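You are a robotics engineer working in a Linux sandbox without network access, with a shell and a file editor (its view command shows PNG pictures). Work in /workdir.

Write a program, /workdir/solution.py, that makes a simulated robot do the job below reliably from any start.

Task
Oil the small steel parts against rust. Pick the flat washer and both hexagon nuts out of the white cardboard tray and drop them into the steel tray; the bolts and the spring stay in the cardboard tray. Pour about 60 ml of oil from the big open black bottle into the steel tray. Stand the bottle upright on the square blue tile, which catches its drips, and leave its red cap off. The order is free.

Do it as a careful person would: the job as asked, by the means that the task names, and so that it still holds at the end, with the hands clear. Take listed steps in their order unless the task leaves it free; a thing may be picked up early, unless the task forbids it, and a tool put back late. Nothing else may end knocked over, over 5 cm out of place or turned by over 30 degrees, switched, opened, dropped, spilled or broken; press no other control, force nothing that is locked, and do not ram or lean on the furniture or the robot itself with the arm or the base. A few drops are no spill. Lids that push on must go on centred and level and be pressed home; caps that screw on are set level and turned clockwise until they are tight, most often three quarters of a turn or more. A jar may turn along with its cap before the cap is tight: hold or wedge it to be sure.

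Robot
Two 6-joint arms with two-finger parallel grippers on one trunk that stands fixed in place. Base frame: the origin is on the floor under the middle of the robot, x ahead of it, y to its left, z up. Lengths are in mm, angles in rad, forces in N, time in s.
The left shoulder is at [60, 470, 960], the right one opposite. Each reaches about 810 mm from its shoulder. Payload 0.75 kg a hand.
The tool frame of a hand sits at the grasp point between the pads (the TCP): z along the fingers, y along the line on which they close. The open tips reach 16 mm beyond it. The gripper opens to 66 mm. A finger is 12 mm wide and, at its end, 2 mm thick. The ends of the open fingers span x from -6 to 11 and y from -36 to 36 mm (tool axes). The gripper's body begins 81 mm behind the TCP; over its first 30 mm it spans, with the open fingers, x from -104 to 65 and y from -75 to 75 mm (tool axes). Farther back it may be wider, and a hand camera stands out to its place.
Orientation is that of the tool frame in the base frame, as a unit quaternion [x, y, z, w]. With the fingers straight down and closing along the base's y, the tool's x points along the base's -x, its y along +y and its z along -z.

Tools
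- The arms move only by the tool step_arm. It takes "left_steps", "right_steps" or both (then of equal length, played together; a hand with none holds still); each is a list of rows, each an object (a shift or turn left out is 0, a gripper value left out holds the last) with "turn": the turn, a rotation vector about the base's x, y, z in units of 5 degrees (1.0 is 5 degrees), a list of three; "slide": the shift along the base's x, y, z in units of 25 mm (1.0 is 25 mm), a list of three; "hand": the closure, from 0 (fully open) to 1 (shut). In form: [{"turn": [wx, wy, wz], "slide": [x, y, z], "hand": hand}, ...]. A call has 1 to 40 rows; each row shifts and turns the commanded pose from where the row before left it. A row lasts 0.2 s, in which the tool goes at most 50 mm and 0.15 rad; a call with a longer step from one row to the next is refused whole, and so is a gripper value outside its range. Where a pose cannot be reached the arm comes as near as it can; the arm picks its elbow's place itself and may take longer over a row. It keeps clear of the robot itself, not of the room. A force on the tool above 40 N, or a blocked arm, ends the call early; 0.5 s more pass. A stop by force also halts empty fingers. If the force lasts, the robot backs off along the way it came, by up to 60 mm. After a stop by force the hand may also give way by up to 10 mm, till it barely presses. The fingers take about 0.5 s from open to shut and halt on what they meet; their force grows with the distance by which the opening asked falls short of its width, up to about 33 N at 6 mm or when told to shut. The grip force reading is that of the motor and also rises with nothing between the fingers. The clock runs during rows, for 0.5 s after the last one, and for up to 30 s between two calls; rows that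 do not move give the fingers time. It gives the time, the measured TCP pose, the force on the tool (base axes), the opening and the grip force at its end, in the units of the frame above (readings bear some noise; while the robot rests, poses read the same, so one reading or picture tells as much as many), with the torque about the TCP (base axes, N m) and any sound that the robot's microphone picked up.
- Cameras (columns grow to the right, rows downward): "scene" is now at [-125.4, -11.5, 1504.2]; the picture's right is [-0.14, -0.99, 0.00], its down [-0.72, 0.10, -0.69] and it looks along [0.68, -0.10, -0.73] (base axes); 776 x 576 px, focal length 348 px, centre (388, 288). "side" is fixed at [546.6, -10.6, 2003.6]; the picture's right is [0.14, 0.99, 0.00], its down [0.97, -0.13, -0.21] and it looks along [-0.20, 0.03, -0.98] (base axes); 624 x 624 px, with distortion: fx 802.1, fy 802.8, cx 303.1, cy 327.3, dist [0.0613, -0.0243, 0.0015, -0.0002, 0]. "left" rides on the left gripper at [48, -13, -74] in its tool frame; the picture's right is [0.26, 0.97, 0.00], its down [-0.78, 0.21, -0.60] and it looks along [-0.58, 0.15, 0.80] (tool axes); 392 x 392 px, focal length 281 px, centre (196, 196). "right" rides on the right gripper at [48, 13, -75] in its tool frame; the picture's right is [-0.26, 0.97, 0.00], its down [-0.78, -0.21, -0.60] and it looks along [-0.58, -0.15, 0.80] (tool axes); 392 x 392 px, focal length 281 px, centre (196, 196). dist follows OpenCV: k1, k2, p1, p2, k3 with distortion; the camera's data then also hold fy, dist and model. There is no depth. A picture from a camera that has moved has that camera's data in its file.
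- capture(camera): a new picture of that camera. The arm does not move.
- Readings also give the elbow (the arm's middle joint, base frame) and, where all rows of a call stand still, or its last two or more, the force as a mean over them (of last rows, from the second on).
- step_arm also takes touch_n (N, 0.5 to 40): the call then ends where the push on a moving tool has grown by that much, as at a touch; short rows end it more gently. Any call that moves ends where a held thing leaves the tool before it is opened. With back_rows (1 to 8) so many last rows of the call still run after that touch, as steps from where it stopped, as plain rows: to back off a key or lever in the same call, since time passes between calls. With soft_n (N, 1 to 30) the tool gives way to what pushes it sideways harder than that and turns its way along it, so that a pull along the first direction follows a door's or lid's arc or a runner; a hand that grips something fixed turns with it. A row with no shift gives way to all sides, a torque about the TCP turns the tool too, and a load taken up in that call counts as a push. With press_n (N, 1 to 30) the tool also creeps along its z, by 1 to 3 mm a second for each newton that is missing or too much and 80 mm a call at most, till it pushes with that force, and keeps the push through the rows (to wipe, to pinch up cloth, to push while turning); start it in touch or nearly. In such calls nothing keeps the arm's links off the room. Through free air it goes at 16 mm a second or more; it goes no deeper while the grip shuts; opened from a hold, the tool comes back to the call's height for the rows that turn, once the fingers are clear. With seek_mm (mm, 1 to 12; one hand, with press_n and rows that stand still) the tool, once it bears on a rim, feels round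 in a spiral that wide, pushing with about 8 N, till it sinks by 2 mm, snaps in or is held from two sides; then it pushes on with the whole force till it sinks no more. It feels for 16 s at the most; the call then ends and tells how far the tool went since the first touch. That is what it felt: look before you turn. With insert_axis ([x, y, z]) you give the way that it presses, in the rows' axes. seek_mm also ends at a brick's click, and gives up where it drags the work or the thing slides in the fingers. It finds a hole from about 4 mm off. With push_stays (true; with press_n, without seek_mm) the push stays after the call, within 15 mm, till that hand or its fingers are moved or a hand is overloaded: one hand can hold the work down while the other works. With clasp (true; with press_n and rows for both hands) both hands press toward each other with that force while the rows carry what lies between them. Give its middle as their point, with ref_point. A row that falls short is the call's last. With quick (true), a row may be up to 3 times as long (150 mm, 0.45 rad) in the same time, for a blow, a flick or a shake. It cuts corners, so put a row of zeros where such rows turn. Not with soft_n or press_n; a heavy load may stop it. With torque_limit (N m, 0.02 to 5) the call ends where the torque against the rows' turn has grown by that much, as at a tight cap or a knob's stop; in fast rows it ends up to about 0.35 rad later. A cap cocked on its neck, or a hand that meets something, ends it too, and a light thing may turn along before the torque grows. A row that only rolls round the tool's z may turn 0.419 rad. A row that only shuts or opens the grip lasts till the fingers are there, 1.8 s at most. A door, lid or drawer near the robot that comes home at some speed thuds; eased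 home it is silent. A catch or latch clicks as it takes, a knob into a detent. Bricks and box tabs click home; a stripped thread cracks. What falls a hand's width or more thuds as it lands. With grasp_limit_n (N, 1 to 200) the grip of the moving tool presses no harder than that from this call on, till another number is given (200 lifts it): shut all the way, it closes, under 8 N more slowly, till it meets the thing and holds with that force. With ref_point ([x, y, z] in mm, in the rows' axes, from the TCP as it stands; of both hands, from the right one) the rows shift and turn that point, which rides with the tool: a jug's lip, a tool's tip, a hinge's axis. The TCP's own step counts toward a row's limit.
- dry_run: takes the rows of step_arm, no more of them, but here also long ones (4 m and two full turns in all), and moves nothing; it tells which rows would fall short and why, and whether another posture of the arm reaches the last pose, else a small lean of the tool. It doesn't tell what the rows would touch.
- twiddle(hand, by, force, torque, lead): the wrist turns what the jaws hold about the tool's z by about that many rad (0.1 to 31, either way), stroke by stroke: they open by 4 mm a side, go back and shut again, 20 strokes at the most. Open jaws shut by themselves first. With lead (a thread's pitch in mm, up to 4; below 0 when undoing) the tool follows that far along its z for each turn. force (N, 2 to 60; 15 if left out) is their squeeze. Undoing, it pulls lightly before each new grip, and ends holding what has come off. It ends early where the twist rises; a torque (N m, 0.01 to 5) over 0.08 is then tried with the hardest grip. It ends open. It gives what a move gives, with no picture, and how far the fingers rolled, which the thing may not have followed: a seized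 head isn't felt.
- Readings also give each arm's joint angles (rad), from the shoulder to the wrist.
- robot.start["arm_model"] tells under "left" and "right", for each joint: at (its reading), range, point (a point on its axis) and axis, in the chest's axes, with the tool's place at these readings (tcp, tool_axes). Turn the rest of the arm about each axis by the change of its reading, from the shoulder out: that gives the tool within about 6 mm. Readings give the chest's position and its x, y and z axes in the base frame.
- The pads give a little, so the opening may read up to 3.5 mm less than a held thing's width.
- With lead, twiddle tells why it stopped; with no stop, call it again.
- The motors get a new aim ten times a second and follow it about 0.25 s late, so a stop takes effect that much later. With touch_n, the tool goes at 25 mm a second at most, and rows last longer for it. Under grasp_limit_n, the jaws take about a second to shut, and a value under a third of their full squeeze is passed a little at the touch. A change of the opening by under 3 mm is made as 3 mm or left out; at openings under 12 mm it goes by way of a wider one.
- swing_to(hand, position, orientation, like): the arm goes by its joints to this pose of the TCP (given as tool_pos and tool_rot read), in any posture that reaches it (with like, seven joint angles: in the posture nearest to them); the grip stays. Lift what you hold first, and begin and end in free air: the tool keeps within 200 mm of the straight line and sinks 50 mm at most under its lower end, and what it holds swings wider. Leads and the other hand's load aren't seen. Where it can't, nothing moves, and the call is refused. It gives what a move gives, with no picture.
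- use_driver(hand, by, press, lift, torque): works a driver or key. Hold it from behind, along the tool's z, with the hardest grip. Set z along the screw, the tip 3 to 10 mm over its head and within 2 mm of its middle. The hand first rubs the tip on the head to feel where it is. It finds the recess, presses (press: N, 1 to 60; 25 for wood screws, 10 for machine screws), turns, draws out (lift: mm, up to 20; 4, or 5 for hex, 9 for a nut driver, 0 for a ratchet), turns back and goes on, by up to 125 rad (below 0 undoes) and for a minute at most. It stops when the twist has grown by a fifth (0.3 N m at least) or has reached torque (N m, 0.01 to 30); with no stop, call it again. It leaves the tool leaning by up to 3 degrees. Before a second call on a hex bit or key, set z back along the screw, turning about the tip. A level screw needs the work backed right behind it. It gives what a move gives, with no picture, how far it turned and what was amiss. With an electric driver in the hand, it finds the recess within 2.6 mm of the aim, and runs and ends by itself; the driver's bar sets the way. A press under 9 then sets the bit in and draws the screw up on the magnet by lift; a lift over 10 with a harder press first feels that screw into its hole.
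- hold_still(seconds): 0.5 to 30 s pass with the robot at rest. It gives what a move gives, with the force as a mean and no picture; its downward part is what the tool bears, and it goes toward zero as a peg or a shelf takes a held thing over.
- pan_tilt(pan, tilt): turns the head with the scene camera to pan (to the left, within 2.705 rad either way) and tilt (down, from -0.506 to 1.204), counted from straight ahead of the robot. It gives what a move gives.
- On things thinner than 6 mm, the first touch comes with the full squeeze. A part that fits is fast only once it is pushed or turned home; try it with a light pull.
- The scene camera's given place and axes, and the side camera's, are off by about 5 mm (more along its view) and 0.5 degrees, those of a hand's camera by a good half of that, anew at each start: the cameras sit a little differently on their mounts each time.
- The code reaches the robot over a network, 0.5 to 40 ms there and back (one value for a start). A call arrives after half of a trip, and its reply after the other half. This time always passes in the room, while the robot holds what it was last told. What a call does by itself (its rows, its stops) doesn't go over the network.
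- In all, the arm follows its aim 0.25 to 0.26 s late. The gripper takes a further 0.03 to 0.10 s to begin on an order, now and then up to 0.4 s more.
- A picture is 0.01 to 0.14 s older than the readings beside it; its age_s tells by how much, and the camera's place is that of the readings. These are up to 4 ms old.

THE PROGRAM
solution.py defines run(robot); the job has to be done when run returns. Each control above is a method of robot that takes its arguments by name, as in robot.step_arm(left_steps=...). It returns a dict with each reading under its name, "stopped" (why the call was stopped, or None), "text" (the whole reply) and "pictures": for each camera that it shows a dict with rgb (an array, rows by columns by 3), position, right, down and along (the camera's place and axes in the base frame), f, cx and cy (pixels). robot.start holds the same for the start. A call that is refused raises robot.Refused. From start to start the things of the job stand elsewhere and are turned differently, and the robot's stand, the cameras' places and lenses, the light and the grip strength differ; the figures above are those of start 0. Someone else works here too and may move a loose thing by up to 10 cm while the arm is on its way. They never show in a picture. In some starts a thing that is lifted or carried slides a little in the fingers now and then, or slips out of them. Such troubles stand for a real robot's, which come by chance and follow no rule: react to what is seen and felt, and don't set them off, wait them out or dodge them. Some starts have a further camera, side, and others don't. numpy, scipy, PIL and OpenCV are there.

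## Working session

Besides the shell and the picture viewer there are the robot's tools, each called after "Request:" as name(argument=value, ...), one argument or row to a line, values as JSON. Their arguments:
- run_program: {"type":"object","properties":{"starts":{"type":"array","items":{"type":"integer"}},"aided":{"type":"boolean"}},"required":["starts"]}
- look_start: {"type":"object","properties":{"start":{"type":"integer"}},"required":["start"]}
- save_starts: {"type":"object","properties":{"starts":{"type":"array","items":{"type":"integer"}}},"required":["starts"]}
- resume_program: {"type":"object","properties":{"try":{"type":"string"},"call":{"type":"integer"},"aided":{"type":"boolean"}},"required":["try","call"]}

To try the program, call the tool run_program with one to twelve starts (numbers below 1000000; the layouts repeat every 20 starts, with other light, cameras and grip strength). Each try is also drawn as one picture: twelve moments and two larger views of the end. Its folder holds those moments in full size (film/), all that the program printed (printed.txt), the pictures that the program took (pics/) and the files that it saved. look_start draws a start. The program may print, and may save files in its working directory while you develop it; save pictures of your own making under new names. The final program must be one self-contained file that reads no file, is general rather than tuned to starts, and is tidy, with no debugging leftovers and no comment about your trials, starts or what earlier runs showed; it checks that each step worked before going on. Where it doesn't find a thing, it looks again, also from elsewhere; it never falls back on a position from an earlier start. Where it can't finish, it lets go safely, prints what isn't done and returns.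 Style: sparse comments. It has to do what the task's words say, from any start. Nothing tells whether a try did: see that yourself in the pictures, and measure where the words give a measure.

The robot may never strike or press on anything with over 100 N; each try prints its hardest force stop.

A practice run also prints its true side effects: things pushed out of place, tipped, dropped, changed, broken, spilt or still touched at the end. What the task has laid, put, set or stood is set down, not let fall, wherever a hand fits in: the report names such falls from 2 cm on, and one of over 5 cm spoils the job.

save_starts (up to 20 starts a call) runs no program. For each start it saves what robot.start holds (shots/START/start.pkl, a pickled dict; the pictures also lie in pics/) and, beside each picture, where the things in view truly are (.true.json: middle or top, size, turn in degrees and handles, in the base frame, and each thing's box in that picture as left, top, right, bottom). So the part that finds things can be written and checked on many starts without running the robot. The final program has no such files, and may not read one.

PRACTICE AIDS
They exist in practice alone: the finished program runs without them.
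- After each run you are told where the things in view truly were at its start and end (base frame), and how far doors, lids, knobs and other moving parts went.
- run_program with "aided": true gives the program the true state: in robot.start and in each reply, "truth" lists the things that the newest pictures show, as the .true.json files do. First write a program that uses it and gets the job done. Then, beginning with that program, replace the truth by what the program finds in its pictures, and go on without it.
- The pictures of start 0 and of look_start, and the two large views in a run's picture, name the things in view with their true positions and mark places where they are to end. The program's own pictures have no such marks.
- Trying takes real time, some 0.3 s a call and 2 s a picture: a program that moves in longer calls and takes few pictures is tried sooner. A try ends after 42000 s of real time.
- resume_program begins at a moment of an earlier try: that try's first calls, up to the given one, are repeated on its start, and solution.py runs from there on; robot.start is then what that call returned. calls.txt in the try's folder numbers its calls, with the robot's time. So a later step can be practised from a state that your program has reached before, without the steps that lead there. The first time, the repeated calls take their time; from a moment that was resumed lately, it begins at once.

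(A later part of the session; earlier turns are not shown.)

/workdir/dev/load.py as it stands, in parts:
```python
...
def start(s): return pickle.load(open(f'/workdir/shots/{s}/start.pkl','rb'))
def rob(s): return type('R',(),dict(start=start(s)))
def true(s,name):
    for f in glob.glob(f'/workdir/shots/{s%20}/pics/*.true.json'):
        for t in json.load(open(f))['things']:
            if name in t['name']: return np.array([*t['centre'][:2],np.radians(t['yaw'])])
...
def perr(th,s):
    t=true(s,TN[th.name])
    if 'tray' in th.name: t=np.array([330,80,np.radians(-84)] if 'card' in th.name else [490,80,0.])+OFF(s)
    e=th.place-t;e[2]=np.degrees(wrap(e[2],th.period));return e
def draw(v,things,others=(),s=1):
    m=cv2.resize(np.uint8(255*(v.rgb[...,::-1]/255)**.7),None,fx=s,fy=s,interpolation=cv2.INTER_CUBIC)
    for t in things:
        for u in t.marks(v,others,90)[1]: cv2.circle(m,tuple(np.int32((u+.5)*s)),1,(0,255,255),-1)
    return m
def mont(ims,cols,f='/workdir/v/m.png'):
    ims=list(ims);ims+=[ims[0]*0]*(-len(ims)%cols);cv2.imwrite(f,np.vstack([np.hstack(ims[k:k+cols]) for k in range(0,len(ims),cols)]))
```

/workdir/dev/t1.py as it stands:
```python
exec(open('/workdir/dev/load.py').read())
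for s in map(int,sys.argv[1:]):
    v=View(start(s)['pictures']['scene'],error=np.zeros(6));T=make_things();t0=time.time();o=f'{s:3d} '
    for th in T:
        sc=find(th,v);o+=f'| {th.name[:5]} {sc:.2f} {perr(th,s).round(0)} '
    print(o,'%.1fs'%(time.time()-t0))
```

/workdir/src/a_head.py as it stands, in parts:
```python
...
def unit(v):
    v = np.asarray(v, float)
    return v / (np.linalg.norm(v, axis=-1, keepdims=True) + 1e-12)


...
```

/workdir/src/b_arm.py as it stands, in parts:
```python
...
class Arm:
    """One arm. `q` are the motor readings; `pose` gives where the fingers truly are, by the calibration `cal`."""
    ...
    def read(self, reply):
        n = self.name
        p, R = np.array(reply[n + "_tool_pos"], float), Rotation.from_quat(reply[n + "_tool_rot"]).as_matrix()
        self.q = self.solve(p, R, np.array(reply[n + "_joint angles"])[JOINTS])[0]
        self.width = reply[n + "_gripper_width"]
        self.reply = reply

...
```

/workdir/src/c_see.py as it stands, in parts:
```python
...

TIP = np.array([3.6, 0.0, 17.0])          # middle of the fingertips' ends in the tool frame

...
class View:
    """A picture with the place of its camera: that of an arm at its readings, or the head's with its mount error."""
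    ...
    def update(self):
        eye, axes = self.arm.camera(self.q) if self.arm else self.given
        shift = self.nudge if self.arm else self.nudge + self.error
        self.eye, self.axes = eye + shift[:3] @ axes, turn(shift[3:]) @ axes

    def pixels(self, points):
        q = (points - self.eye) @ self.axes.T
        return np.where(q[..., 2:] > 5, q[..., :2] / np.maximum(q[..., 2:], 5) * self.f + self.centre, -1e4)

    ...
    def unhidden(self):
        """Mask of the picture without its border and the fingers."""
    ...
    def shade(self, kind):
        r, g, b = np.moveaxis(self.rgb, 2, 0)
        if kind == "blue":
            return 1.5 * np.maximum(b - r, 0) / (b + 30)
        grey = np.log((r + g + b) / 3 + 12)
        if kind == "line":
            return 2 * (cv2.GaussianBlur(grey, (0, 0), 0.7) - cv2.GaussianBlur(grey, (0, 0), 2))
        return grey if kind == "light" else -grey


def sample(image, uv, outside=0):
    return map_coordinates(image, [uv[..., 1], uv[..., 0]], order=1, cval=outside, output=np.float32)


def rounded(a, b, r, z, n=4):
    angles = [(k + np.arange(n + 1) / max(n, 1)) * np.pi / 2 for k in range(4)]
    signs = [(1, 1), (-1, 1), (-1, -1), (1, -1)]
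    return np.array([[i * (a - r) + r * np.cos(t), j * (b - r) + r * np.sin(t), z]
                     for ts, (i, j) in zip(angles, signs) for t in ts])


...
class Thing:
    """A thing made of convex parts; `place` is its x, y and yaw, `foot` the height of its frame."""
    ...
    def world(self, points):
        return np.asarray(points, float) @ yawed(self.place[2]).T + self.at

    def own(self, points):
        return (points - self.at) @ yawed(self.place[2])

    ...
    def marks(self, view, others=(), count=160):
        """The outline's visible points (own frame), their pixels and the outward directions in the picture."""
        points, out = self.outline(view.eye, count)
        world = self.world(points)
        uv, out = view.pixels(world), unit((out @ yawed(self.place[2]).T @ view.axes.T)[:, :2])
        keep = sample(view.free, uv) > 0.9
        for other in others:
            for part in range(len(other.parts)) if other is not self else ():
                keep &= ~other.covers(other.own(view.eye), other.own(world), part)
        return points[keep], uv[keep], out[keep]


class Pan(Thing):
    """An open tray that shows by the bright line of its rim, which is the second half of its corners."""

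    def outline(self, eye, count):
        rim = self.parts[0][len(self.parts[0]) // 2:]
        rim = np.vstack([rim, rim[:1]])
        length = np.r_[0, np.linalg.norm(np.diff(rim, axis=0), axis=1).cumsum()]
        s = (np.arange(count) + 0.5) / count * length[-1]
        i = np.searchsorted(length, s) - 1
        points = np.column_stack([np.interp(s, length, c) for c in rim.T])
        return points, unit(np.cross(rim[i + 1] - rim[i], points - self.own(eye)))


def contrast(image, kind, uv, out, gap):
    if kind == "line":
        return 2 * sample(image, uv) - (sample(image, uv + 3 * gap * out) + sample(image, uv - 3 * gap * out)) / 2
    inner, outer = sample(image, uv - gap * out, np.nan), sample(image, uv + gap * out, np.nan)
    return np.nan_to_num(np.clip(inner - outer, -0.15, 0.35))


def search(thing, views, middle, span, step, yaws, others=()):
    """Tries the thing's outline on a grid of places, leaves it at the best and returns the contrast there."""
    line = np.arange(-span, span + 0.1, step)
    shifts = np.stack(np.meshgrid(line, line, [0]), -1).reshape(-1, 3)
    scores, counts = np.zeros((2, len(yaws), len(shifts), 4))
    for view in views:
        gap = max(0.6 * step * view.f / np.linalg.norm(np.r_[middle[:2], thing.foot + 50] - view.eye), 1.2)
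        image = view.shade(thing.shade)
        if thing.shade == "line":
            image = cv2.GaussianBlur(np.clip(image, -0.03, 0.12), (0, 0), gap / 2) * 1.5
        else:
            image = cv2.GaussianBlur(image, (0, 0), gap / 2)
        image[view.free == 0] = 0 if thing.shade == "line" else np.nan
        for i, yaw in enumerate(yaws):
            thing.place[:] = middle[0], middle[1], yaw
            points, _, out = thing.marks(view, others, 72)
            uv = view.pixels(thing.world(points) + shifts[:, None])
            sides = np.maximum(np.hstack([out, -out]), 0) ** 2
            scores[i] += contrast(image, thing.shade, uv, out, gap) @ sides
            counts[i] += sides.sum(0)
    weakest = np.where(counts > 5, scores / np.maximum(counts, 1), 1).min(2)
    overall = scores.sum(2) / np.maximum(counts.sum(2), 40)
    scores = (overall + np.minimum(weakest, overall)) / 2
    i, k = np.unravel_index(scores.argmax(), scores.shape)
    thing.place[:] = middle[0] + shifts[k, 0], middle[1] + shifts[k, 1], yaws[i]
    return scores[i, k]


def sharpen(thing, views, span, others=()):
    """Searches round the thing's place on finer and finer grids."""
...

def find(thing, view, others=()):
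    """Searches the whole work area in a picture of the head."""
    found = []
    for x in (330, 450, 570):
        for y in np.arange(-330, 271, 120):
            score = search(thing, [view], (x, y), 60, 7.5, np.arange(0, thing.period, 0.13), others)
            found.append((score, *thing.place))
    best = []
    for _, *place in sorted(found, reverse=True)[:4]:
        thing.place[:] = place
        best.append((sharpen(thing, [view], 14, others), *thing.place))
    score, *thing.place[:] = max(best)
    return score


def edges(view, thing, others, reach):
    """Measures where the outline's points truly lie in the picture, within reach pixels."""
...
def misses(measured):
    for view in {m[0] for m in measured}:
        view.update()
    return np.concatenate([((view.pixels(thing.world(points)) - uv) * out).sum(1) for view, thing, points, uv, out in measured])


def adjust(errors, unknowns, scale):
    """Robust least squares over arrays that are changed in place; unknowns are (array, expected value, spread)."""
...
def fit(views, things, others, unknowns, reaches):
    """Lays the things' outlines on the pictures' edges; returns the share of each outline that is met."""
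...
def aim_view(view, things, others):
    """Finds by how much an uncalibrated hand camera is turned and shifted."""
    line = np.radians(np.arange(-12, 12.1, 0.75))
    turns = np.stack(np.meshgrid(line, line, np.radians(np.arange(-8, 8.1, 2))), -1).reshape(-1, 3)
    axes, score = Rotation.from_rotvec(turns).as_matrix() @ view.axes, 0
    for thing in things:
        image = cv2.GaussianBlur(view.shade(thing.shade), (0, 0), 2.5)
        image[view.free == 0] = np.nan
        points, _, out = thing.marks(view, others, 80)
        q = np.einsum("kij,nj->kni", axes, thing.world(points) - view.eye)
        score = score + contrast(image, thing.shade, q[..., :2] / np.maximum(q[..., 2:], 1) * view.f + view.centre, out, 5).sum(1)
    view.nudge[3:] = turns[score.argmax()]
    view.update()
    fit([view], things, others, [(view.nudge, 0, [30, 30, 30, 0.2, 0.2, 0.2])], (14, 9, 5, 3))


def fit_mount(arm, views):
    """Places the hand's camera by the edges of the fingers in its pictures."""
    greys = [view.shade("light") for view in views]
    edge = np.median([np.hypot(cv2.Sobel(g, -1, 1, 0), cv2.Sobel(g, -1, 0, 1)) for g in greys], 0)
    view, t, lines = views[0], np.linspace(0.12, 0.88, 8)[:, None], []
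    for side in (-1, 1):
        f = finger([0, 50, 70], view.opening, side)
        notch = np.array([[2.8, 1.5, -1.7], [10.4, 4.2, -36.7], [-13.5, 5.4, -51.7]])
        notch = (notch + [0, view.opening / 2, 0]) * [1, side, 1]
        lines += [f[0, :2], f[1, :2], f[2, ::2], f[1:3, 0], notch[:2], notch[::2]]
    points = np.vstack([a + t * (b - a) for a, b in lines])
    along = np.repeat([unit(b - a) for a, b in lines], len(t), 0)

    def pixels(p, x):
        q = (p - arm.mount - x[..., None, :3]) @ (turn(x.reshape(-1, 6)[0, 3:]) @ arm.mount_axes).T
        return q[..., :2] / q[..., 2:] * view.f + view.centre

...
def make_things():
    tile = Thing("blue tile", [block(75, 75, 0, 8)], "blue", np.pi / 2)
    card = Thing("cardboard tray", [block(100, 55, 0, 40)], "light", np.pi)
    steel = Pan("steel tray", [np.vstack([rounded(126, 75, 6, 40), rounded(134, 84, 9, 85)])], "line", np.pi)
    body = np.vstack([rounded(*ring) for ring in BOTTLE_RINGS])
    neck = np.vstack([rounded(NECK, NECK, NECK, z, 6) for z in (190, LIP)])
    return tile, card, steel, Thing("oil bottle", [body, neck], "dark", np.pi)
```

```bash
cd /workdir && python3 - <<'EOF'
s=open('src/c_see.py').read()
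old=s[s.index("    scores, counts = np.zeros((2, len(yaws), len(shifts), 4))"):s.index("    i, k = np.unravel_index")]
new='''    scores, counts = np.zeros((2, len(yaws), len(shifts)))
    for view in views:
        gap = max(0.6 * step * view.f / np.linalg.norm(np.r_[middle[:2], thing.foot + 50] - view.eye), 1.2)
        image, odd = thing.prepare(view, gap)
        for i, yaw in enumerate(yaws):
            thing.place[:] = middle[0], middle[1], yaw
            points, _, out = thing.marks(view, others, 72)
            scores[i] += thing.contrast(image, view.pixels(thing.world(points) + shifts[:, None]), out, gap).sum(1)
            if odd is not None:
                scores[i] -= sample(odd, view.pixels(thing.world(thing.core) + shifts[:, None])).mean(1) * len(points)
            counts[i] += len(points)
    scores /= np.maximum(counts, 40)
'''
s=s.replace(old,new)
s=s.replace(s[s.index("def contrast(image"):s.index("def search(")],"")
s=s.replace('''        return points[keep], uv[keep], out[keep]

''','''        return points[keep], uv[keep], out[keep]

    def prepare(self, view, gap):
        return np.where(view.free, cv2.GaussianBlur(view.shade(self.shade), (0, 0), gap / 2), np.nan), None

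    def contrast(self, image, uv, out, gap):
        inner, outer = sample(image, uv - gap * out, np.nan), sample(image, uv + gap * out, np.nan)
        return np.nan_to_num(0.45 * np.tanh(np.maximum(inner - outer, -0.15) / 0.45))

''')
s=s.replace('''        return points, unit(np.cross(rim[i + 1] - rim[i], points - self.own(eye)))
''','''        return points, unit(np.cross(rim[i + 1] - rim[i], points - self.own(eye)))

    core = np.array([[x, y, 44] for x in np.linspace(-85, 85, 6) for y in np.linspace(-54, 54, 4)])

    def prepare(self, view, gap):
        """The lines in the picture, and what is unlike a plain grey floor."""
        grey = view.shade("light")
        fine, wide = (cv2.GaussianBlur(grey, (0, 0), s) for s in (0.7, 2))
        lines = cv2.dilate(np.clip(4 * (fine - wide), -0.05, 0.4), np.ones((2 * int(gap / 1.3) + 1,) * 2))
        rough = np.minimum(2 * np.hypot(cv2.Sobel(wide, -1, 1, 0), cv2.Sobel(wide, -1, 0, 1)) / 3, 0.3)
        colour = np.ptp(view.rgb, axis=2) / (view.rgb.max(2) + 20)
        bright = np.abs(wide - np.median(grey)) - 0.3
        return lines * view.free, (rough + np.clip(np.maximum(colour - 0.2, bright), 0, 0.4)) * view.free

    def contrast(self, image, uv, out, gap):
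        return sample(image, uv)
''')
s=s.replace('''        if kind == "line":
            return 2 * (cv2.GaussianBlur(grey, (0, 0), 0.7) - cv2.GaussianBlur(grey, (0, 0), 2))
''','')
s=s.replace('''        image = cv2.GaussianBlur(view.shade(thing.shade), (0, 0), 2.5)
        image[view.free == 0] = np.nan
''','''        image = thing.prepare(view, 5)[0]
''').replace("score + contrast(image, thing.shade, q","score + thing.contrast(image, q")
s=s.replace('def find(thing, view, others=()):\n    """Searches the whole work area in a picture of the head."""','def find(thing, view, others=()):\n    """Searches the part of the bench where the thing can be worked on, in a picture of the head."""')
s=s.replace("for y in np.arange(-330, 271, 120):","for y in (-60, 60, 180, 300) if \"tray\" in thing.name else (-330, -210, -90, 30):")
open('src/c_see.py','w').write(s)
EOF
(python3 dev/t1.py $(seq 0 19) > /tmp/a.txt &  python3 dev/t1.py 21 22 24 28 29 31 33 34 35 36 39 40 41 48 51 53 54 55 56 59 > /tmp/b.txt; wait); cat /tmp/a.txt /tmp/b.txt
```

```text
  0 | blue  0.38 [-1. 10.  0.] | cardb 0.31 [ 0.  9. -1.] | steel 0.14 [-4.  8.  0.] | oil b 0.21 [-14.  11. -10.]  5.4s
  1 | blue  0.37 [-0.  6.  1.] | cardb 0.27 [-2.  9.  0.] | steel 0.14 [-1. 11.  2.] | oil b 0.18 [ 1. 11.  2.]  5.1s
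  2 | blue  0.37 [ 1.  4. -0.] | cardb 0.29 [ 1.  2. -1.] | steel 0.15 [-3.  1.  0.] | oil b 0.19 [ -7.   6. -12.]  5.1s
  3 | blue  0.37 [ -4. -10.  -0.] | cardb 0.30 [-6. -6. -0.] | steel 0.19 [-5. -5.  1.] | oil b 0.26 [-4. -8. -0.]  5.1s
  4 | blue  0.39 [ 4.  0. -0.] | cardb 0.30 [ 2. -1.  0.] | steel 0.13 [-1.  0.  1.] | oil b 0.22 [2. 2. 5.]  5.3s
  5 | blue  0.38 [3. 3. 1.] | cardb 0.30 [-1.  8.  1.] | steel 0.13 [ 1. 12.  3.] | oil b 0.28 [3. 6. 1.]  5.3s
  6 | blue  0.37 [ 7.  7. -0.] | cardb 0.29 [ 5. 11.  0.] | steel 0.12 [ 6. 12.  1.] | oil b 0.25 [8. 8. 0.]  5.4s
  7 | blue  0.38 [-2.  6.  0.] | cardb 0.31 [-4.  7.  0.] | steel 0.16 [-4.  7.  0.] | oil b 0.22 [-4.  8.  8.]  5.3s
  8 | blue  0.36 [  6. -10.  -0.] | cardb 0.24 [ 5. -5. -1.] | steel 0.12 [ 7. -3.  2.] | oil b 0.24 [ 9. -9.  3.]  5.0s
  9 | blue  0.38 [ 5.  1. -0.] | cardb 0.30 [ 3.  4. -1.] | steel 0.13 [4. 7. 2.] | oil b 0.18 [ 6. 18. 19.]  4.9s
 10 | blue  0.38 [ 4. -4. -0.] | cardb 0.30 [ 3. -0. -0.] | steel 0.17 [2. 0. 0.] | oil b 0.25 [ 4. -2.  1.]  5.1s
 11 | blue  0.35 [-11.   2.   1.] | cardb 0.30 [-11.  -2.   1.] | steel 0.09 [-16.  -2.  -1.] | oil b 0.18 [-80.  39.  31.]  5.3s
 12 | blue  0.37 [-1. -7.  0.] | cardb 0.29 [-0. -8. -0.] | steel 0.12 [-4. -8.  0.] | oil b 0.22 [-6. -6.  5.]  5.5s
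 13 | blue  0.37 [2. 4. 0.] | cardb 0.29 [3. 3. 1.] | steel 0.13 [-1.  2.  0.] | oil b 0.18 [1. 4. 6.]  5.6s
 14 | blue  0.38 [-10.  -5.   1.] | cardb 0.31 [-8. -7.  1.] | steel 0.11 [-12.  -7.  -0.] | oil b 0.18 [-18.   2.  -2.]  5.5s
 15 | blue  0.38 [ 1. -2.  0.] | cardb 0.32 [ 0. -2.  0.] | steel 0.17 [-2. -1.  1.] | oil b 0.18 [-0.  1. -6.]  5.3s
 16 | blue  0.38 [ 9. -9. -0.] | cardb 0.31 [10. -4. -1.] | steel 0.09 [10. -3.  2.] | oil b 0.19 [16. -6.  0.]  5.3s
 17 | blue  0.37 [1. 1. 0.] | cardb 0.30 [0. 1. 0.] | steel 0.19 [0. 2. 0.] | oil b 0.22 [ 1.  2. -0.]  4.8s
 18 | blue  0.38 [ 7.  3. -1.] | cardb 0.31 [ 8.  1. -0.] | steel 0.19 [6. 2. 0.] | oil b 0.21 [5. 2. 2.]  4.9s
 19 | blue  0.37 [-11.  16.  -0.] | cardb 0.30 [-10.  12.   0.] | steel 0.12 [-15.  13.   1.] | oil b 0.19 [-19.  17.   7.]  4.9s
 21 | blue  0.38 [-10.  -3.   0.] | cardb 0.30 [-10.  -4.  -0.] | steel 0.13 [-13.  -4.  -1.] | oil b 0.17 [-12.   2.  -1.]  5.4s
 22 | blue  0.37 [-1.  2.  0.] | cardb 0.29 [-1.  1. -0.] | steel 0.11 [-3.  0.  0.] | oil b 0.20 [ -6.   4. -10.]  5.2s
 24 | blue  0.38 [ 9. -0. -1.] | cardb 0.30 [12. -1. -1.] | steel 0.17 [11. -3. -1.] | oil b 0.20 [ 8. -1.  6.]  5.2s
 28 | blue  0.36 [ 8. -5.  0.] | cardb 0.29 [ 4. -4.  1.] | steel 0.11 [ 2. -2.  1.] | oil b 0.21 [ 6. -2.  4.]  5.5s
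 29 | blue  0.38 [ 3.  7. -1.] | cardb 0.30 [ 5.  6. -0.] | steel 0.15 [3. 6. 1.] | oil b 0.16 [-6. 21. 16.]  5.0s
 31 | blue  0.36 [-1.  3.  1.] | cardb 0.28 [-1. -0.  0.] | steel 0.11 [-7.  2.  1.] | oil b 0.18 [-10.  34.  41.]  5.3s
 33 | blue  0.36 [ 1.  7. -0.] | cardb 0.31 [1. 6. 1.] | steel 0.17 [-3.  5.  0.] | oil b 0.21 [-2.  8.  7.]  5.3s
 34 | blue  0.38 [ 1. -2.  1.] | cardb 0.29 [-1. -2.  0.] | steel 0.17 [-4. -1.  0.] | oil b 0.17 [-76. -30.   9.]  5.3s
 35 | blue  0.36 [ -3. -10.   0.] | cardb 0.27 [-3. -7. -1.] | steel 0.17 [-2. -7.  1.] | oil b 0.18 [ -1. -12.  -9.]  5.0s
 36 | blue  0.37 [-7. -4. -1.] | cardb 0.30 [-2. -5. -0.] | steel 0.18 [-5. -7. -0.] | oil b 0.16 [ 90. -40.  -2.]  5.0s
 39 | blue  0.36 [ 4.  3. -1.] | cardb 0.26 [ 5.  6. -0.] | steel 0.09 [9. 7. 2.] | oil b 0.21 [9. 2. 4.]  5.4s
 40 | blue  0.38 [ 7. -8. -0.] | cardb 0.30 [ 8. -9. -1.] | steel 0.11 [  5. -11.  -1.] | oil b 0.19 [ -6.  -8. -14.]  5.3s
 41 | blue  0.37 [6. 1. 0.] | cardb 0.29 [ 5. -2.  1.] | steel 0.15 [-2. -0.  0.] | oil b 0.19 [3. 7. 0.]  5.4s
 48 | blue  0.38 [ 5.  3. -0.] | cardb 0.31 [ 5.  2. -1.] | steel 0.17 [4. 2. 0.] | oil b 0.21 [ 3.  5. -2.]  5.9s
 51 | blue  0.38 [ 6. -7.  0.] | cardb 0.30 [ 8. -6. -0.] | steel 0.19 [ 6. -7. -0.] | oil b 0.16 [ 3. 26. 42.]  5.2s
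 53 | blue  0.36 [-10.   7.  -0.] | cardb 0.29 [-9.  6. -1.] | steel 0.15 [-11.   5.  -0.] | oil b 0.18 [-14.   7.   7.]  5.4s
 54 | blue  0.37 [16. -6.  1.] | cardb 0.26 [14. -0.  0.] | steel 0.10 [23.  4.  3.] | oil b 0.18 [-48. -37.  11.]  5.3s
 55 | blue  0.37 [-4.  4.  0.] | cardb 0.29 [-4.  1.  0.] | steel 0.13 [-8.  2.  0.] | oil b 0.18 [-15.   7. -10.]  5.2s
 56 | blue  0.38 [-3.  3. -0.] | cardb 0.29 [-2. -1.  1.] | steel 0.07 [-56.  50.  89.] | oil b 0.16 [ -9.   1. -11.]  5.3s
 59 | blue  0.38 [ 7. -2. -0.] | cardb 0.30 [ 6. -2. -0.] | steel 0.17 [ 5. -2. -0.] | oil b 0.22 [ 7. -1.  5.]  5.3s
```

```bash
cd /workdir && cat > dev/t2.py <<'EOF'
exec(open('/workdir/dev/load.py').read())
ims=[]
for s in map(int,sys.argv[1:]):
    v=View(start(s)['pictures']['scene'],error=np.zeros(6));T=make_things();b=T[3]
    find(T[0],v);e=perr(T[0],s);b.place[:]=true(s,'motor oil')+[e[0],e[1],0]
    u=np.int32(v.pixels(b.at+[0,0,110]));r,g,bl=np.moveaxis(v.rgb,2,0)
    crop=lambda m,k=1:m[(u[1]-60)*k:(u[1]+60)*k,(u[0]-45)*k:(u[0]+45)*k]
    c=cv2.GaussianBlur((bl-r)/(bl+r+20),(0,0),1);c=np.uint8(np.clip(128+c*900,0,255))
    ims.append(np.vstack([crop(draw(v,[],s=3),3),crop(draw(v,[b],s=3),3),cv2.resize(cv2.cvtColor(crop(c),cv2.COLOR_GRAY2BGR),None,fx=3,fy=3)]))
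mont(ims,len(ims))
EOF
python3 dev/t2.py 11 31 34 36 54 9 0
```

```text
(no output)
```

View /workdir/v/m.png

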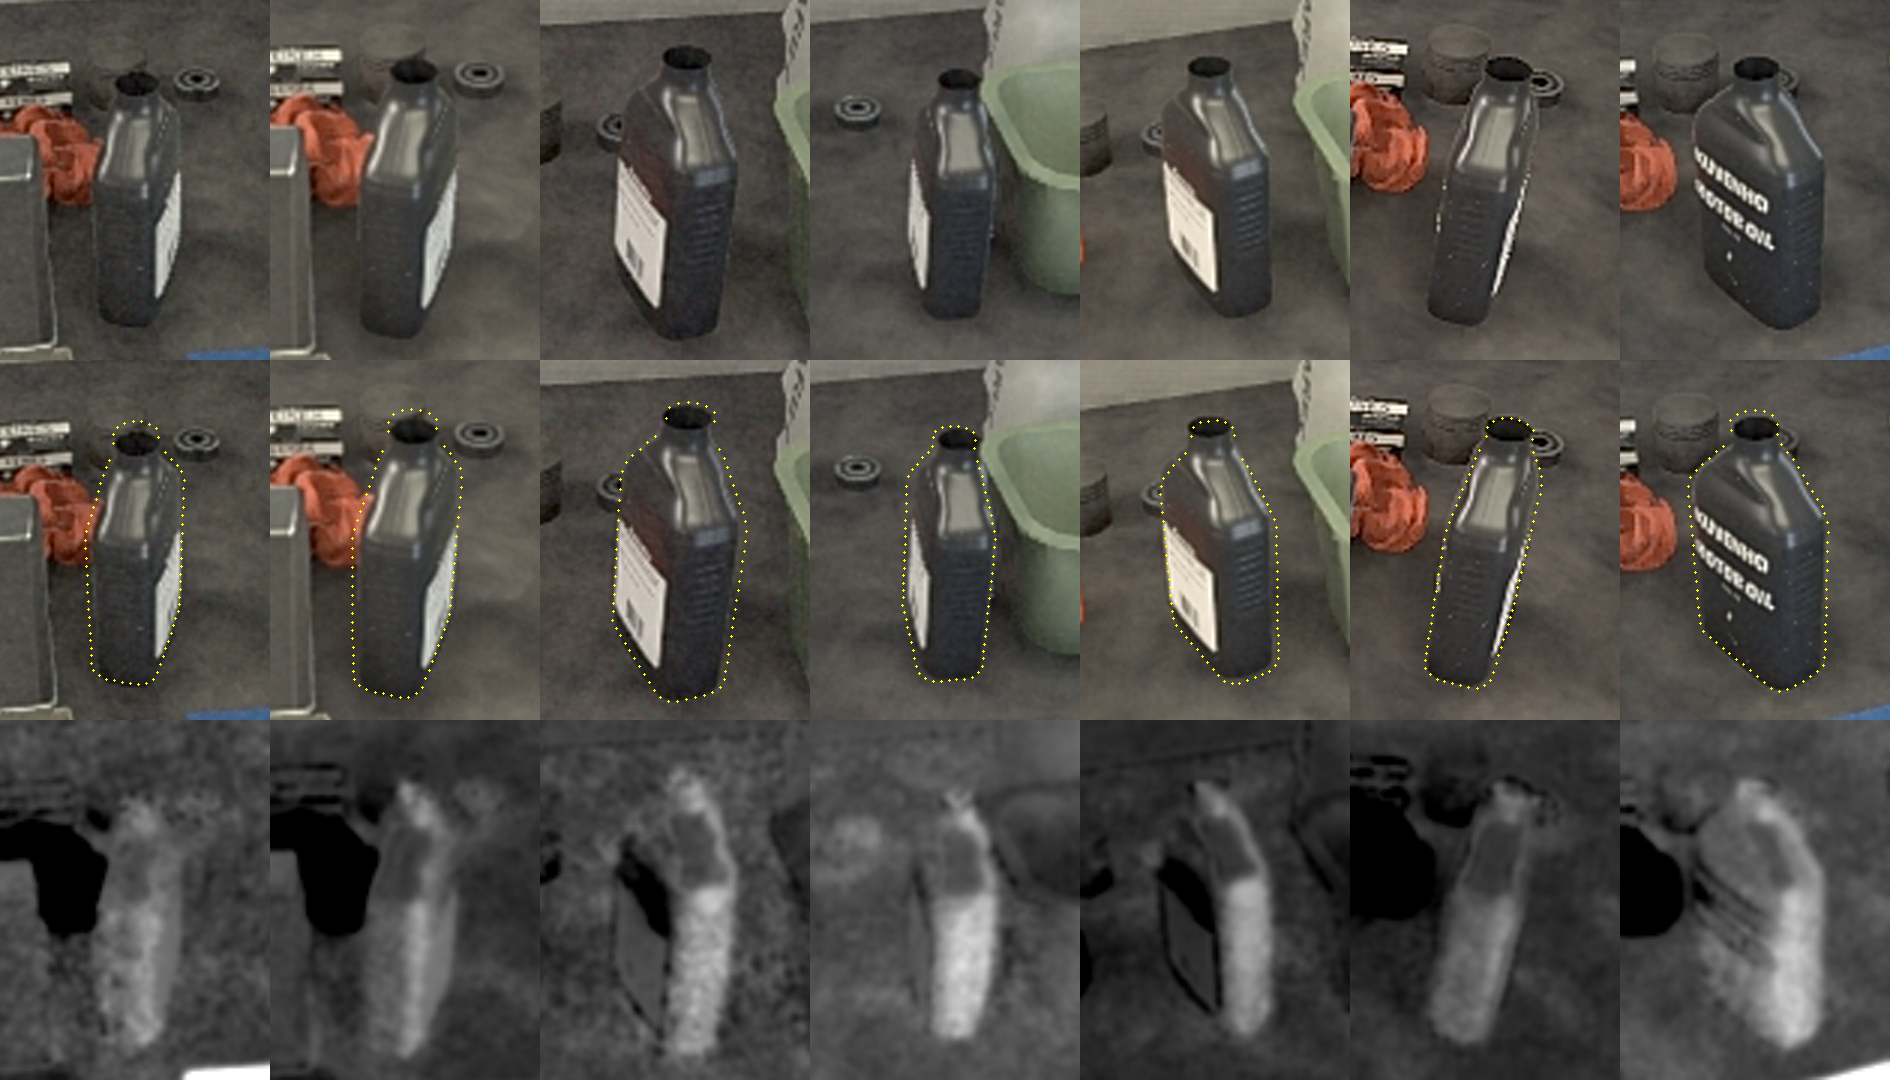

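```bash
cd /workdir && cat >> src/c_see.py <<'EOF'


def calibrate(arms, views, head, guides, others):
    """Fits the arms' joint offsets, the head camera's error and the guides' places to all views at once."""
    unknowns = [(arm.cal, 0, [0.02, 0.015, 0.015, 0.05, 0.03, 0.05, 1.5, 1.5, 1.5, 0.003, 0.003, 0.003]) for arm in arms]
    unknowns += [(head.error, 0, [3, 3, 5, 0.007, 0.007, 0.007])] + [(g.place, g.place.copy(), [30, 30, 0.2]) for g in guides]
    measured = [edges(view, guide, others, 3) for view in views + [head] for guide in guides]
    for view in views:
        view.nudge[:] = 0
    for scale in (30, 3):
        adjust(lambda: misses(measured), unknowns, scale)
    return fit(views + [head], guides, others, unknowns, (5, 3, 2))
EOF
cat > dev/t3.py <<'EOF'
exec(open('/workdir/dev/load.py').read())
def views_of(s,arm):
    log=pickle.load(open(f'/workdir/runs/005_start{s}/log.pkl','rb'));V=[]
    for (ta,L),(tb,C) in zip(log,log[1:]):
        if tb.startswith('cap') and arm.name in C['pictures']:
            arm.read(L);V.append(View(C['pictures'][arm.name],arm))
    return V
if __name__=='__main__':
  for s in map(int,sys.argv[1:]):
    R=rob(s);head=View(R.start['pictures']['scene'],error=np.zeros(6));T=make_things()
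    for th in T: find(th,head)
    G=T[:2];P0=[g.place.copy() for g in G];arms=[Arm(R,h) for h in('right','left')];ALL=[]
    for a in arms:
        V=views_of(s,a);t0=time.time();m0=a.mount.copy();fit_mount(a,V[:6]);print(a.name,'mount',a.mount-[48,13*np.sign(m0[1]),-74],time.time()-t0)
        for v in V:
            v.free=v.unhidden();v.update();aim_view(v,G,T)
        print(time.time()-t0);ALL+=V
    t0=time.time();met=calibrate(arms,ALL,head,G,T);print(met.T,time.time()-t0)
    for a in arms: print(a.name,np.degrees(a.cal[:6]),a.cal[6:9],np.degrees(a.cal[9:]))
    print(head.error[:3],np.degrees(head.error[3:]),[perr(g,s) for g in G]);sharpen(T[2],[head],14);print(perr(T[2],s))
    for a in arms: a.robot=None
    pickle.dump((arms,ALL,head,T),open(f'/workdir/dev/full{s}.pkl','wb'))
EOF
(python3 dev/t3.py 2 14 > /tmp/a.txt 2>&1 &  python3 dev/t3.py 7 > /tmp/b.txt 2>&1; wait); cat /tmp/a.txt /tmp/b.txt
```

```text
right mount [-0.98  1.38  1.42] 0.8619098663330078
7.516517400741577
left mount [ 1.77  0.79 -3.1 ] 0.34784841537475586
5.096404314041138
[[1.   0.69 0.74 0.55 1.   0.96 1.   0.81 0.93 1.   1.   1.   1.   1.   0.88 0.57 1.   0.9  0.99 0.9  0.65 0.6  0.28 0.03 0.54 0.59 0.47 0.55 0.49 0.63 0.58 0.16 0.67 0.64 0.54 0.68 0.32 0.66 0.28
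  0.41 0.61 1.   0.84 0.49 1.  ]
 [0.97 1.   0.89 0.78 1.   1.   0.94 0.97 0.98 1.   1.   1.   0.99 0.99 0.98 0.84 0.99 1.   1.   0.97 0.98 0.98 0.89 0.95 0.93 0.96 0.79 0.99 1.   1.   0.94 0.9  0.91 0.96 0.97 1.   0.99 0.93 0.99
  0.97 0.98 0.95 1.   1.   0.99]] 14.390146017074585
right [ 1.44  0.78 -0.59 -5.79  0.38 -1.8 ] [-0.3   0.51 -1.41] [ 0.49  0.17 -0.01]
left [-0.17  0.08 -0.14  1.87 -2.   -3.96] [-0.35 -0.17 -0.75] [-0.32 -0.01  0.01]
[ 0.91  0.02 -3.77] [-0.11 -0.45  0.19] [array([ 2.55, -5.22, -0.19]), array([ 3.89, -3.99, -0.28])]
[ 0.94 -5.06 -0.25]
right mount [ 2.58 -3.01 -0.28] 0.36116504669189453
5.371873140335083
left mount [1.71 1.77 0.37] 0.36865973472595215
4.9001030921936035
[[0.94 1.   0.89 0.69 1.   1.01 0.96 0.73 1.   1.   1.   1.   0.77 1.   0.32 0.64 0.7  0.47 0.51 1.   0.89 0.62 0.6  0.36 0.66 0.28 0.   0.4  0.31 0.   0.66 0.56 0.31 0.66 0.   0.46 0.   0.   0.61
  0.   0.59 0.59 0.42 0.64 0.86]
 [0.94 0.97 0.93 0.96 1.   0.99 1.   1.   1.01 1.   1.   0.98 0.92 0.91 0.85 0.98 0.92 0.98 1.   0.85 0.99 0.96 0.91 0.9  0.88 0.91 1.   0.99 0.92 0.95 0.88 0.94 0.95 0.95 0.97 0.84 1.   0.94 1.
  0.97 0.99 0.98 0.97 0.97 1.  ]] 11.450681447982788
right [ 0.39 -0.01  0.08 -1.26  1.74 -1.68] [ 0.16  0.62 -2.17] [ 0.34 -0.   -0.01]
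left [ 1.23  0.63 -0.48 -3.42  1.93 -0.07] [ 0.15 -0.4  -1.28] [-0.32 -0.13  0.  ]
[-2.53  0.37 -8.51] [-0.25  0.18 -0.43] [array([-5.9 , -0.85,  0.45]), array([-6.42,  1.13, -0.04])]
[-8.6   0.46  0.  ]
right mount [ 0.01 -0.77 -1.95] 0.39198899269104004
5.983543395996094
left mount [-2.15  3.32  2.09] 0.26563453674316406
4.82554030418396
[[0.77 0.98 0.69 1.   0.7  0.81 0.68 0.71 0.77 1.   1.   0.98 1.   1.01 1.   1.   0.98 0.68 1.   0.68 0.65 0.81 0.39 0.9  0.52 0.67 0.74 0.64 0.45 0.48 0.41 0.42 0.56 0.45 0.31 0.71 0.62 0.48 0.67
  0.98 0.48 0.24 0.5  0.85 0.74]
 [0.94 0.94 0.97 0.98 0.98 0.94 0.97 0.97 0.96 0.99 0.98 0.98 0.98 0.99 0.99 0.97 0.99 0.82 1.   0.99 0.97 0.97 0.98 0.96 1.   0.99 0.96 0.95 0.99 0.98 0.99 0.58 1.   1.   0.93 1.   0.96 1.   1.
  0.99 0.94 0.83 1.   1.   0.99]] 12.991976261138916
right [-0.5   0.52 -0.44  0.02 -1.63 -5.18] [-0.17  0.25 -2.69] [ 0.44  0.14 -0.02]
left [-0.52 -0.14 -0.03  1.85 -2.68 -0.39] [ 0.24 -0.19 -1.58] [-0.25  0.    0.  ]
[-0.01 -0.1  11.03] [-0.59 -0.41 -0.21] [array([ 9.71, -2.75, -0.13]), array([ 9.54, -2.03, -0.02])]
[ 8.   -2.32 -0.25]
```

```bash
cd /workdir && cat > dev/t4.py <<'EOF'
exec(open('/workdir/dev/load.py').read())
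arms,V,head,T=pickle.load(open('/workdir/dev/full14.pkl','rb'))
ims=[]
for v in V[2:40:5]:
    m=cv2.resize(np.uint8(255*(v.rgb[...,::-1]/255)**.7),None,fx=4,fy=4,interpolation=cv2.INTER_CUBIC)
    p,uv,o=T[0].marks(v,T,60)
    if not len(p): continue
    for u in uv: cv2.circle(m,tuple(np.int32((u+.5)*4)),1,(0,255,255),-1)
    c=np.int32(uv[(p[:,2]<1)].mean(0) if (p[:,2]<1).any() else uv.mean(0))*4;c=np.clip(c,240,392*4-240);ims.append(m[c[1]-240:c[1]+240,c[0]-240:c[0]+240])
mont(ims,4)
for k,th in enumerate(T[:2]):
    E=[edges(v,th,T,5) for v in V];e=misses(E);z=np.concatenate([m[2][:,2] for m in E])
    for nm,sel in(('bottom',z<.1),('top',z>z.max()-.1)): print(th.name,nm,sel.sum(),np.percentile(e[sel],[10,25,50,75,90]))
EOF
python3 dev/t4.py
```

```text
blue tile bottom 1776 [-0.25  0.25  1.25  2.75  3.25]
blue tile top 2369 [-0.75 -0.25  0.    0.25  0.5 ]
cardboard tray bottom 2036 [-0.5  -0.25  0.    0.25  0.5 ]
cardboard tray top 1487 [-0.5  -0.25  0.    0.25  0.5 ]
```

View /workdir/v/m.png

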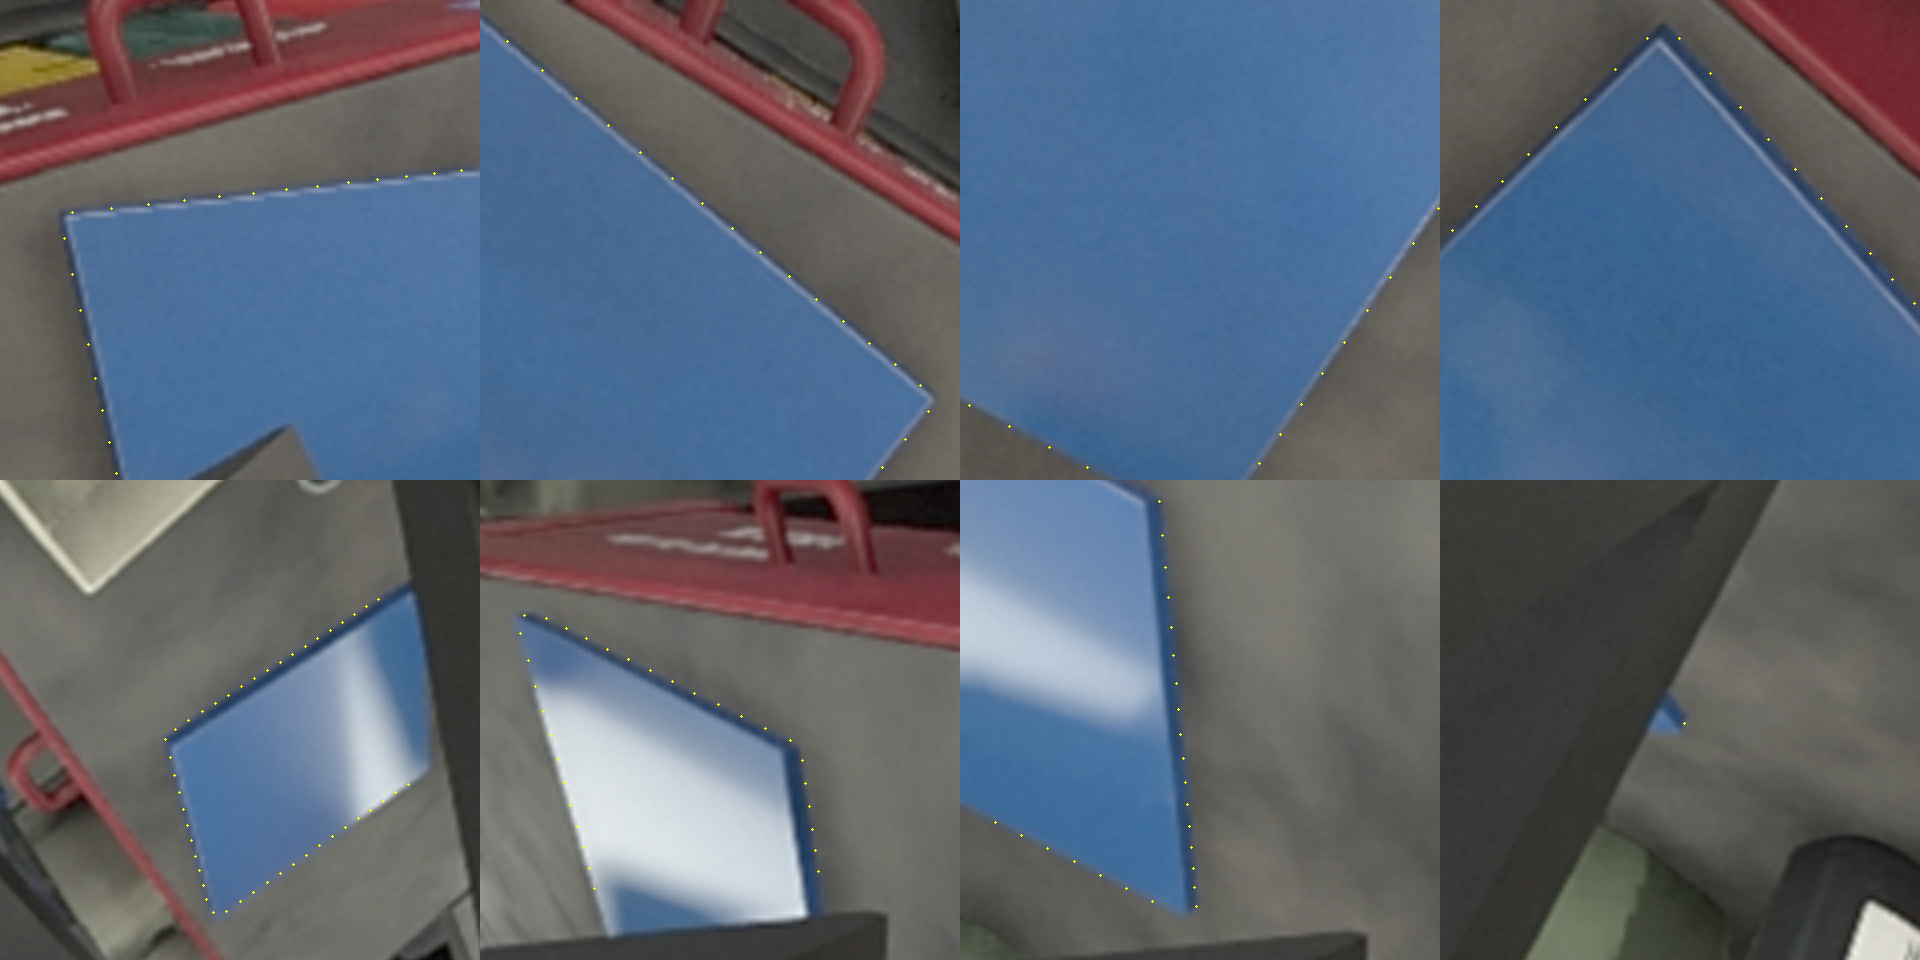

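```bash
cd /workdir && sed -i 's/block(75, 75, 0, 8)/block(75, 75, 7.2, 7.8)/; s/TIP = np.array(\[3.6, 0.0, 17.0\])/TIP = np.array([3.6, 0.0, 16.0])/; s/\[\[2.8, 1.5, -1.7\], \[10.4, 4.2, -36.7\], \[-13.5, 5.4, -51.7\]\]/[[2.8, 1.5, -2.7], [10.4, 4.2, -37.7], [-13.5, 5.4, -52.7]]/' src/c_see.py && (python3 dev/t3.py 2 14 > /tmp/a.txt 2>&1 &  python3 dev/t3.py 7 > /tmp/b.txt 2>&1; wait); cat /tmp/a.txt /tmp/b.txt | grep -v '^ \|^\[\[' ; cat > dev/t5.py <<'EOF'
exec(open('/workdir/dev/load.py').read())
S={s:pickle.load(open(f'/workdir/dev/full{s}.pkl','rb')) for s in(2,14,7)}
x=np.array([58.5,29,15,143,55,27.5,153,27,21,185,19,18.5,193,16.5,212,54,24.5,7.]);x0=x.copy()
def parts(x):
    a,b,r,z1,a2,b2,z2,a3,b3,z3,a4,b4,z4,nk,lip,a0,b0,z0=x
    rings=[(a0,b0,r-4,0),(a,b,r,z0),(a,b,r,z1),(a2,b2,r-1,z2),(a3,b3,13,z3),(a4,b4,17,z4)]
    return [np.vstack([rounded(*g) for g in rings]),np.vstack([rounded(nk,nk,nk,z,6) for z in(190,lip)])]
PL={}
for s,(arms,V,head,T) in S.items():
    e=perr(T[0],s);PL[s]=true(s,'motor oil')+[e[0],e[1],0]
for reach in(5,3,3,2,2):
    M=[]
    for s,(arms,V,head,T) in S.items():
        b=Thing('b',parts(x),'dark',np.pi);b.place=PL[s]
        for v in V:
            _,_,p,uv,out=edges(v,b,T[:3],reach)
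            if len(p)>10: M.append((s,v,b,uv,out,(p[:,2]>194)&(np.hypot(p[:,0],p[:,1])<18),p))
    def err():
        P=parts(x);o=[]
        for s,v,b,uv,out,neck,p in M:
            h=[(v.pixels(b.world(q))@out.T).max(0) for q in P]
            o.append(np.clip(np.where(neck,h[1],h[0])-(uv*out).sum(1),-9,9))
        return np.concatenate(o)
    adjust(err,[(x,x0,3)]+[(PL[s],PL[s].copy(),[5,5,.05]) for s in S],.7)
    print(x,np.median(abs(err())),len(err()))
for s in S: b.place=PL[s];b.name='oil bottle';print(perr(b,s),perr(S[s][3][0],s))
ims=[]
for s,v,b,uv,out,neck,p in sorted(M,key=lambda m:-len(m[3]))[:18]:
    b=Thing('b',parts(x),'dark',np.pi);b.place=PL[s]
    c=np.clip(np.int32(uv.mean(0)),80,312)*2;ims.append(draw(v,[b],s=2)[c[1]-160:c[1]+160,c[0]-160:c[0]+160])
mont(ims,6)
EOF
python3 dev/t5.py
```

```text
right mount [-0.96  1.4   0.46] 0.43214845657348633
6.568598985671997
left mount [ 1.77  0.75 -4.09] 0.3431861400604248
5.129689455032349
right [ 1.56  0.58 -0.43 -5.71  0.35 -1.6 ] [-1.37  0.85  1.45] [ 0.54  0.21 -0.01]
left [-0.04  0.1  -0.08  1.87 -2.05 -3.94] [-0.25 -0.17 -0.52] [-0.31 -0.03  0.01]
[ 2.35 -1.38 -0.57] [ 0.08 -0.35  0.38] [array([ 1.03, -4.35, -0.25]), array([ 2.84, -4.24, -0.35])]
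[-1.16 -5.06  0.  ]
right mount [ 2.59 -3.05 -1.28] 0.3569045066833496
5.375164031982422
left mount [ 1.73  1.79 -0.62] 0.4049208164215088
4.877549886703491
right [ 0.58 -0.18  0.21 -1.26  1.74 -1.48] [-0.84  0.49  0.85] [ 0.29 -0.05 -0.01]
left [ 1.31  0.68 -0.51 -3.38  2.02  0.  ] [ 0.15 -0.35 -0.69] [-0.3  -0.12  0.  ]
[-1.85 -1.15 -6.95] [-0.13  0.35 -0.13] [array([-7.84,  0.31,  0.47]), array([-7.41,  1.1 , -0.07])]
[-10.     1.3    0.51]
right mount [ 0.01 -0.78 -2.92] 0.447460412979126
6.475204944610596
left mount [-2.12  3.3   1.1 ] 0.4350013732910156
6.070753335952759
right [-0.42  0.4  -0.32  0.03 -1.65 -5.05] [-0.49  0.06 -0.41] [ 0.4   0.07 -0.02]
left [-0.46 -0.02 -0.14  1.84 -2.59 -0.37] [ 0.24 -0.11 -0.97] [-0.23  0.03  0.  ]
[ 0.35 -2.61 12.68] [-0.39 -0.33 -0.05] [array([ 8.52, -2.48, -0.16]), array([ 9.08, -2.06, -0.09])]
[ 7.44 -1.76  0.  ]
[ 57.97  25.82  16.82 143.43  54.05  25.04 153.32  26.53  18.98 183.82  17.28  19.01 191.13  16.3  209.26  47.74  25.69   3.61] 0.444842163242285 6010
[ 57.97  25.98  16.26 142.71  54.48  24.61 152.56  27.43  18.65 183.66  17.    19.44 191.18  16.4  209.32  46.75  26.15   3.57] 0.4210878089481014 6011
[ 57.98  25.84  15.94 142.4   51.8   25.7  151.96  28.29  18.96 183.05  17.7   18.05 191.03  16.4  209.33  45.85  26.31   3.6 ] 0.4302615010825832 6020
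[ 57.99  25.83  15.87 141.93  52.32  25.69 152.3   26.77  19.41 183.44  17.57  18.83 191.    16.43 209.34  45.48  26.42   3.64] 0.41694858947003866 5844
[ 58.    25.92  16.15 142.7   53.14  24.92 152.67  27.54  19.33 183.47  17.57  19.23 191.38  16.41 209.35  45.72  26.34   3.6 ] 0.4410381234194318 5849
[ 2.   -5.19 -0.46] [ 1.03 -4.35 -0.25]
[-6.21  0.57 -0.51] [-7.84  0.31  0.47]
[ 9.81 -2.19  0.92] [ 8.52 -2.48 -0.16]
```

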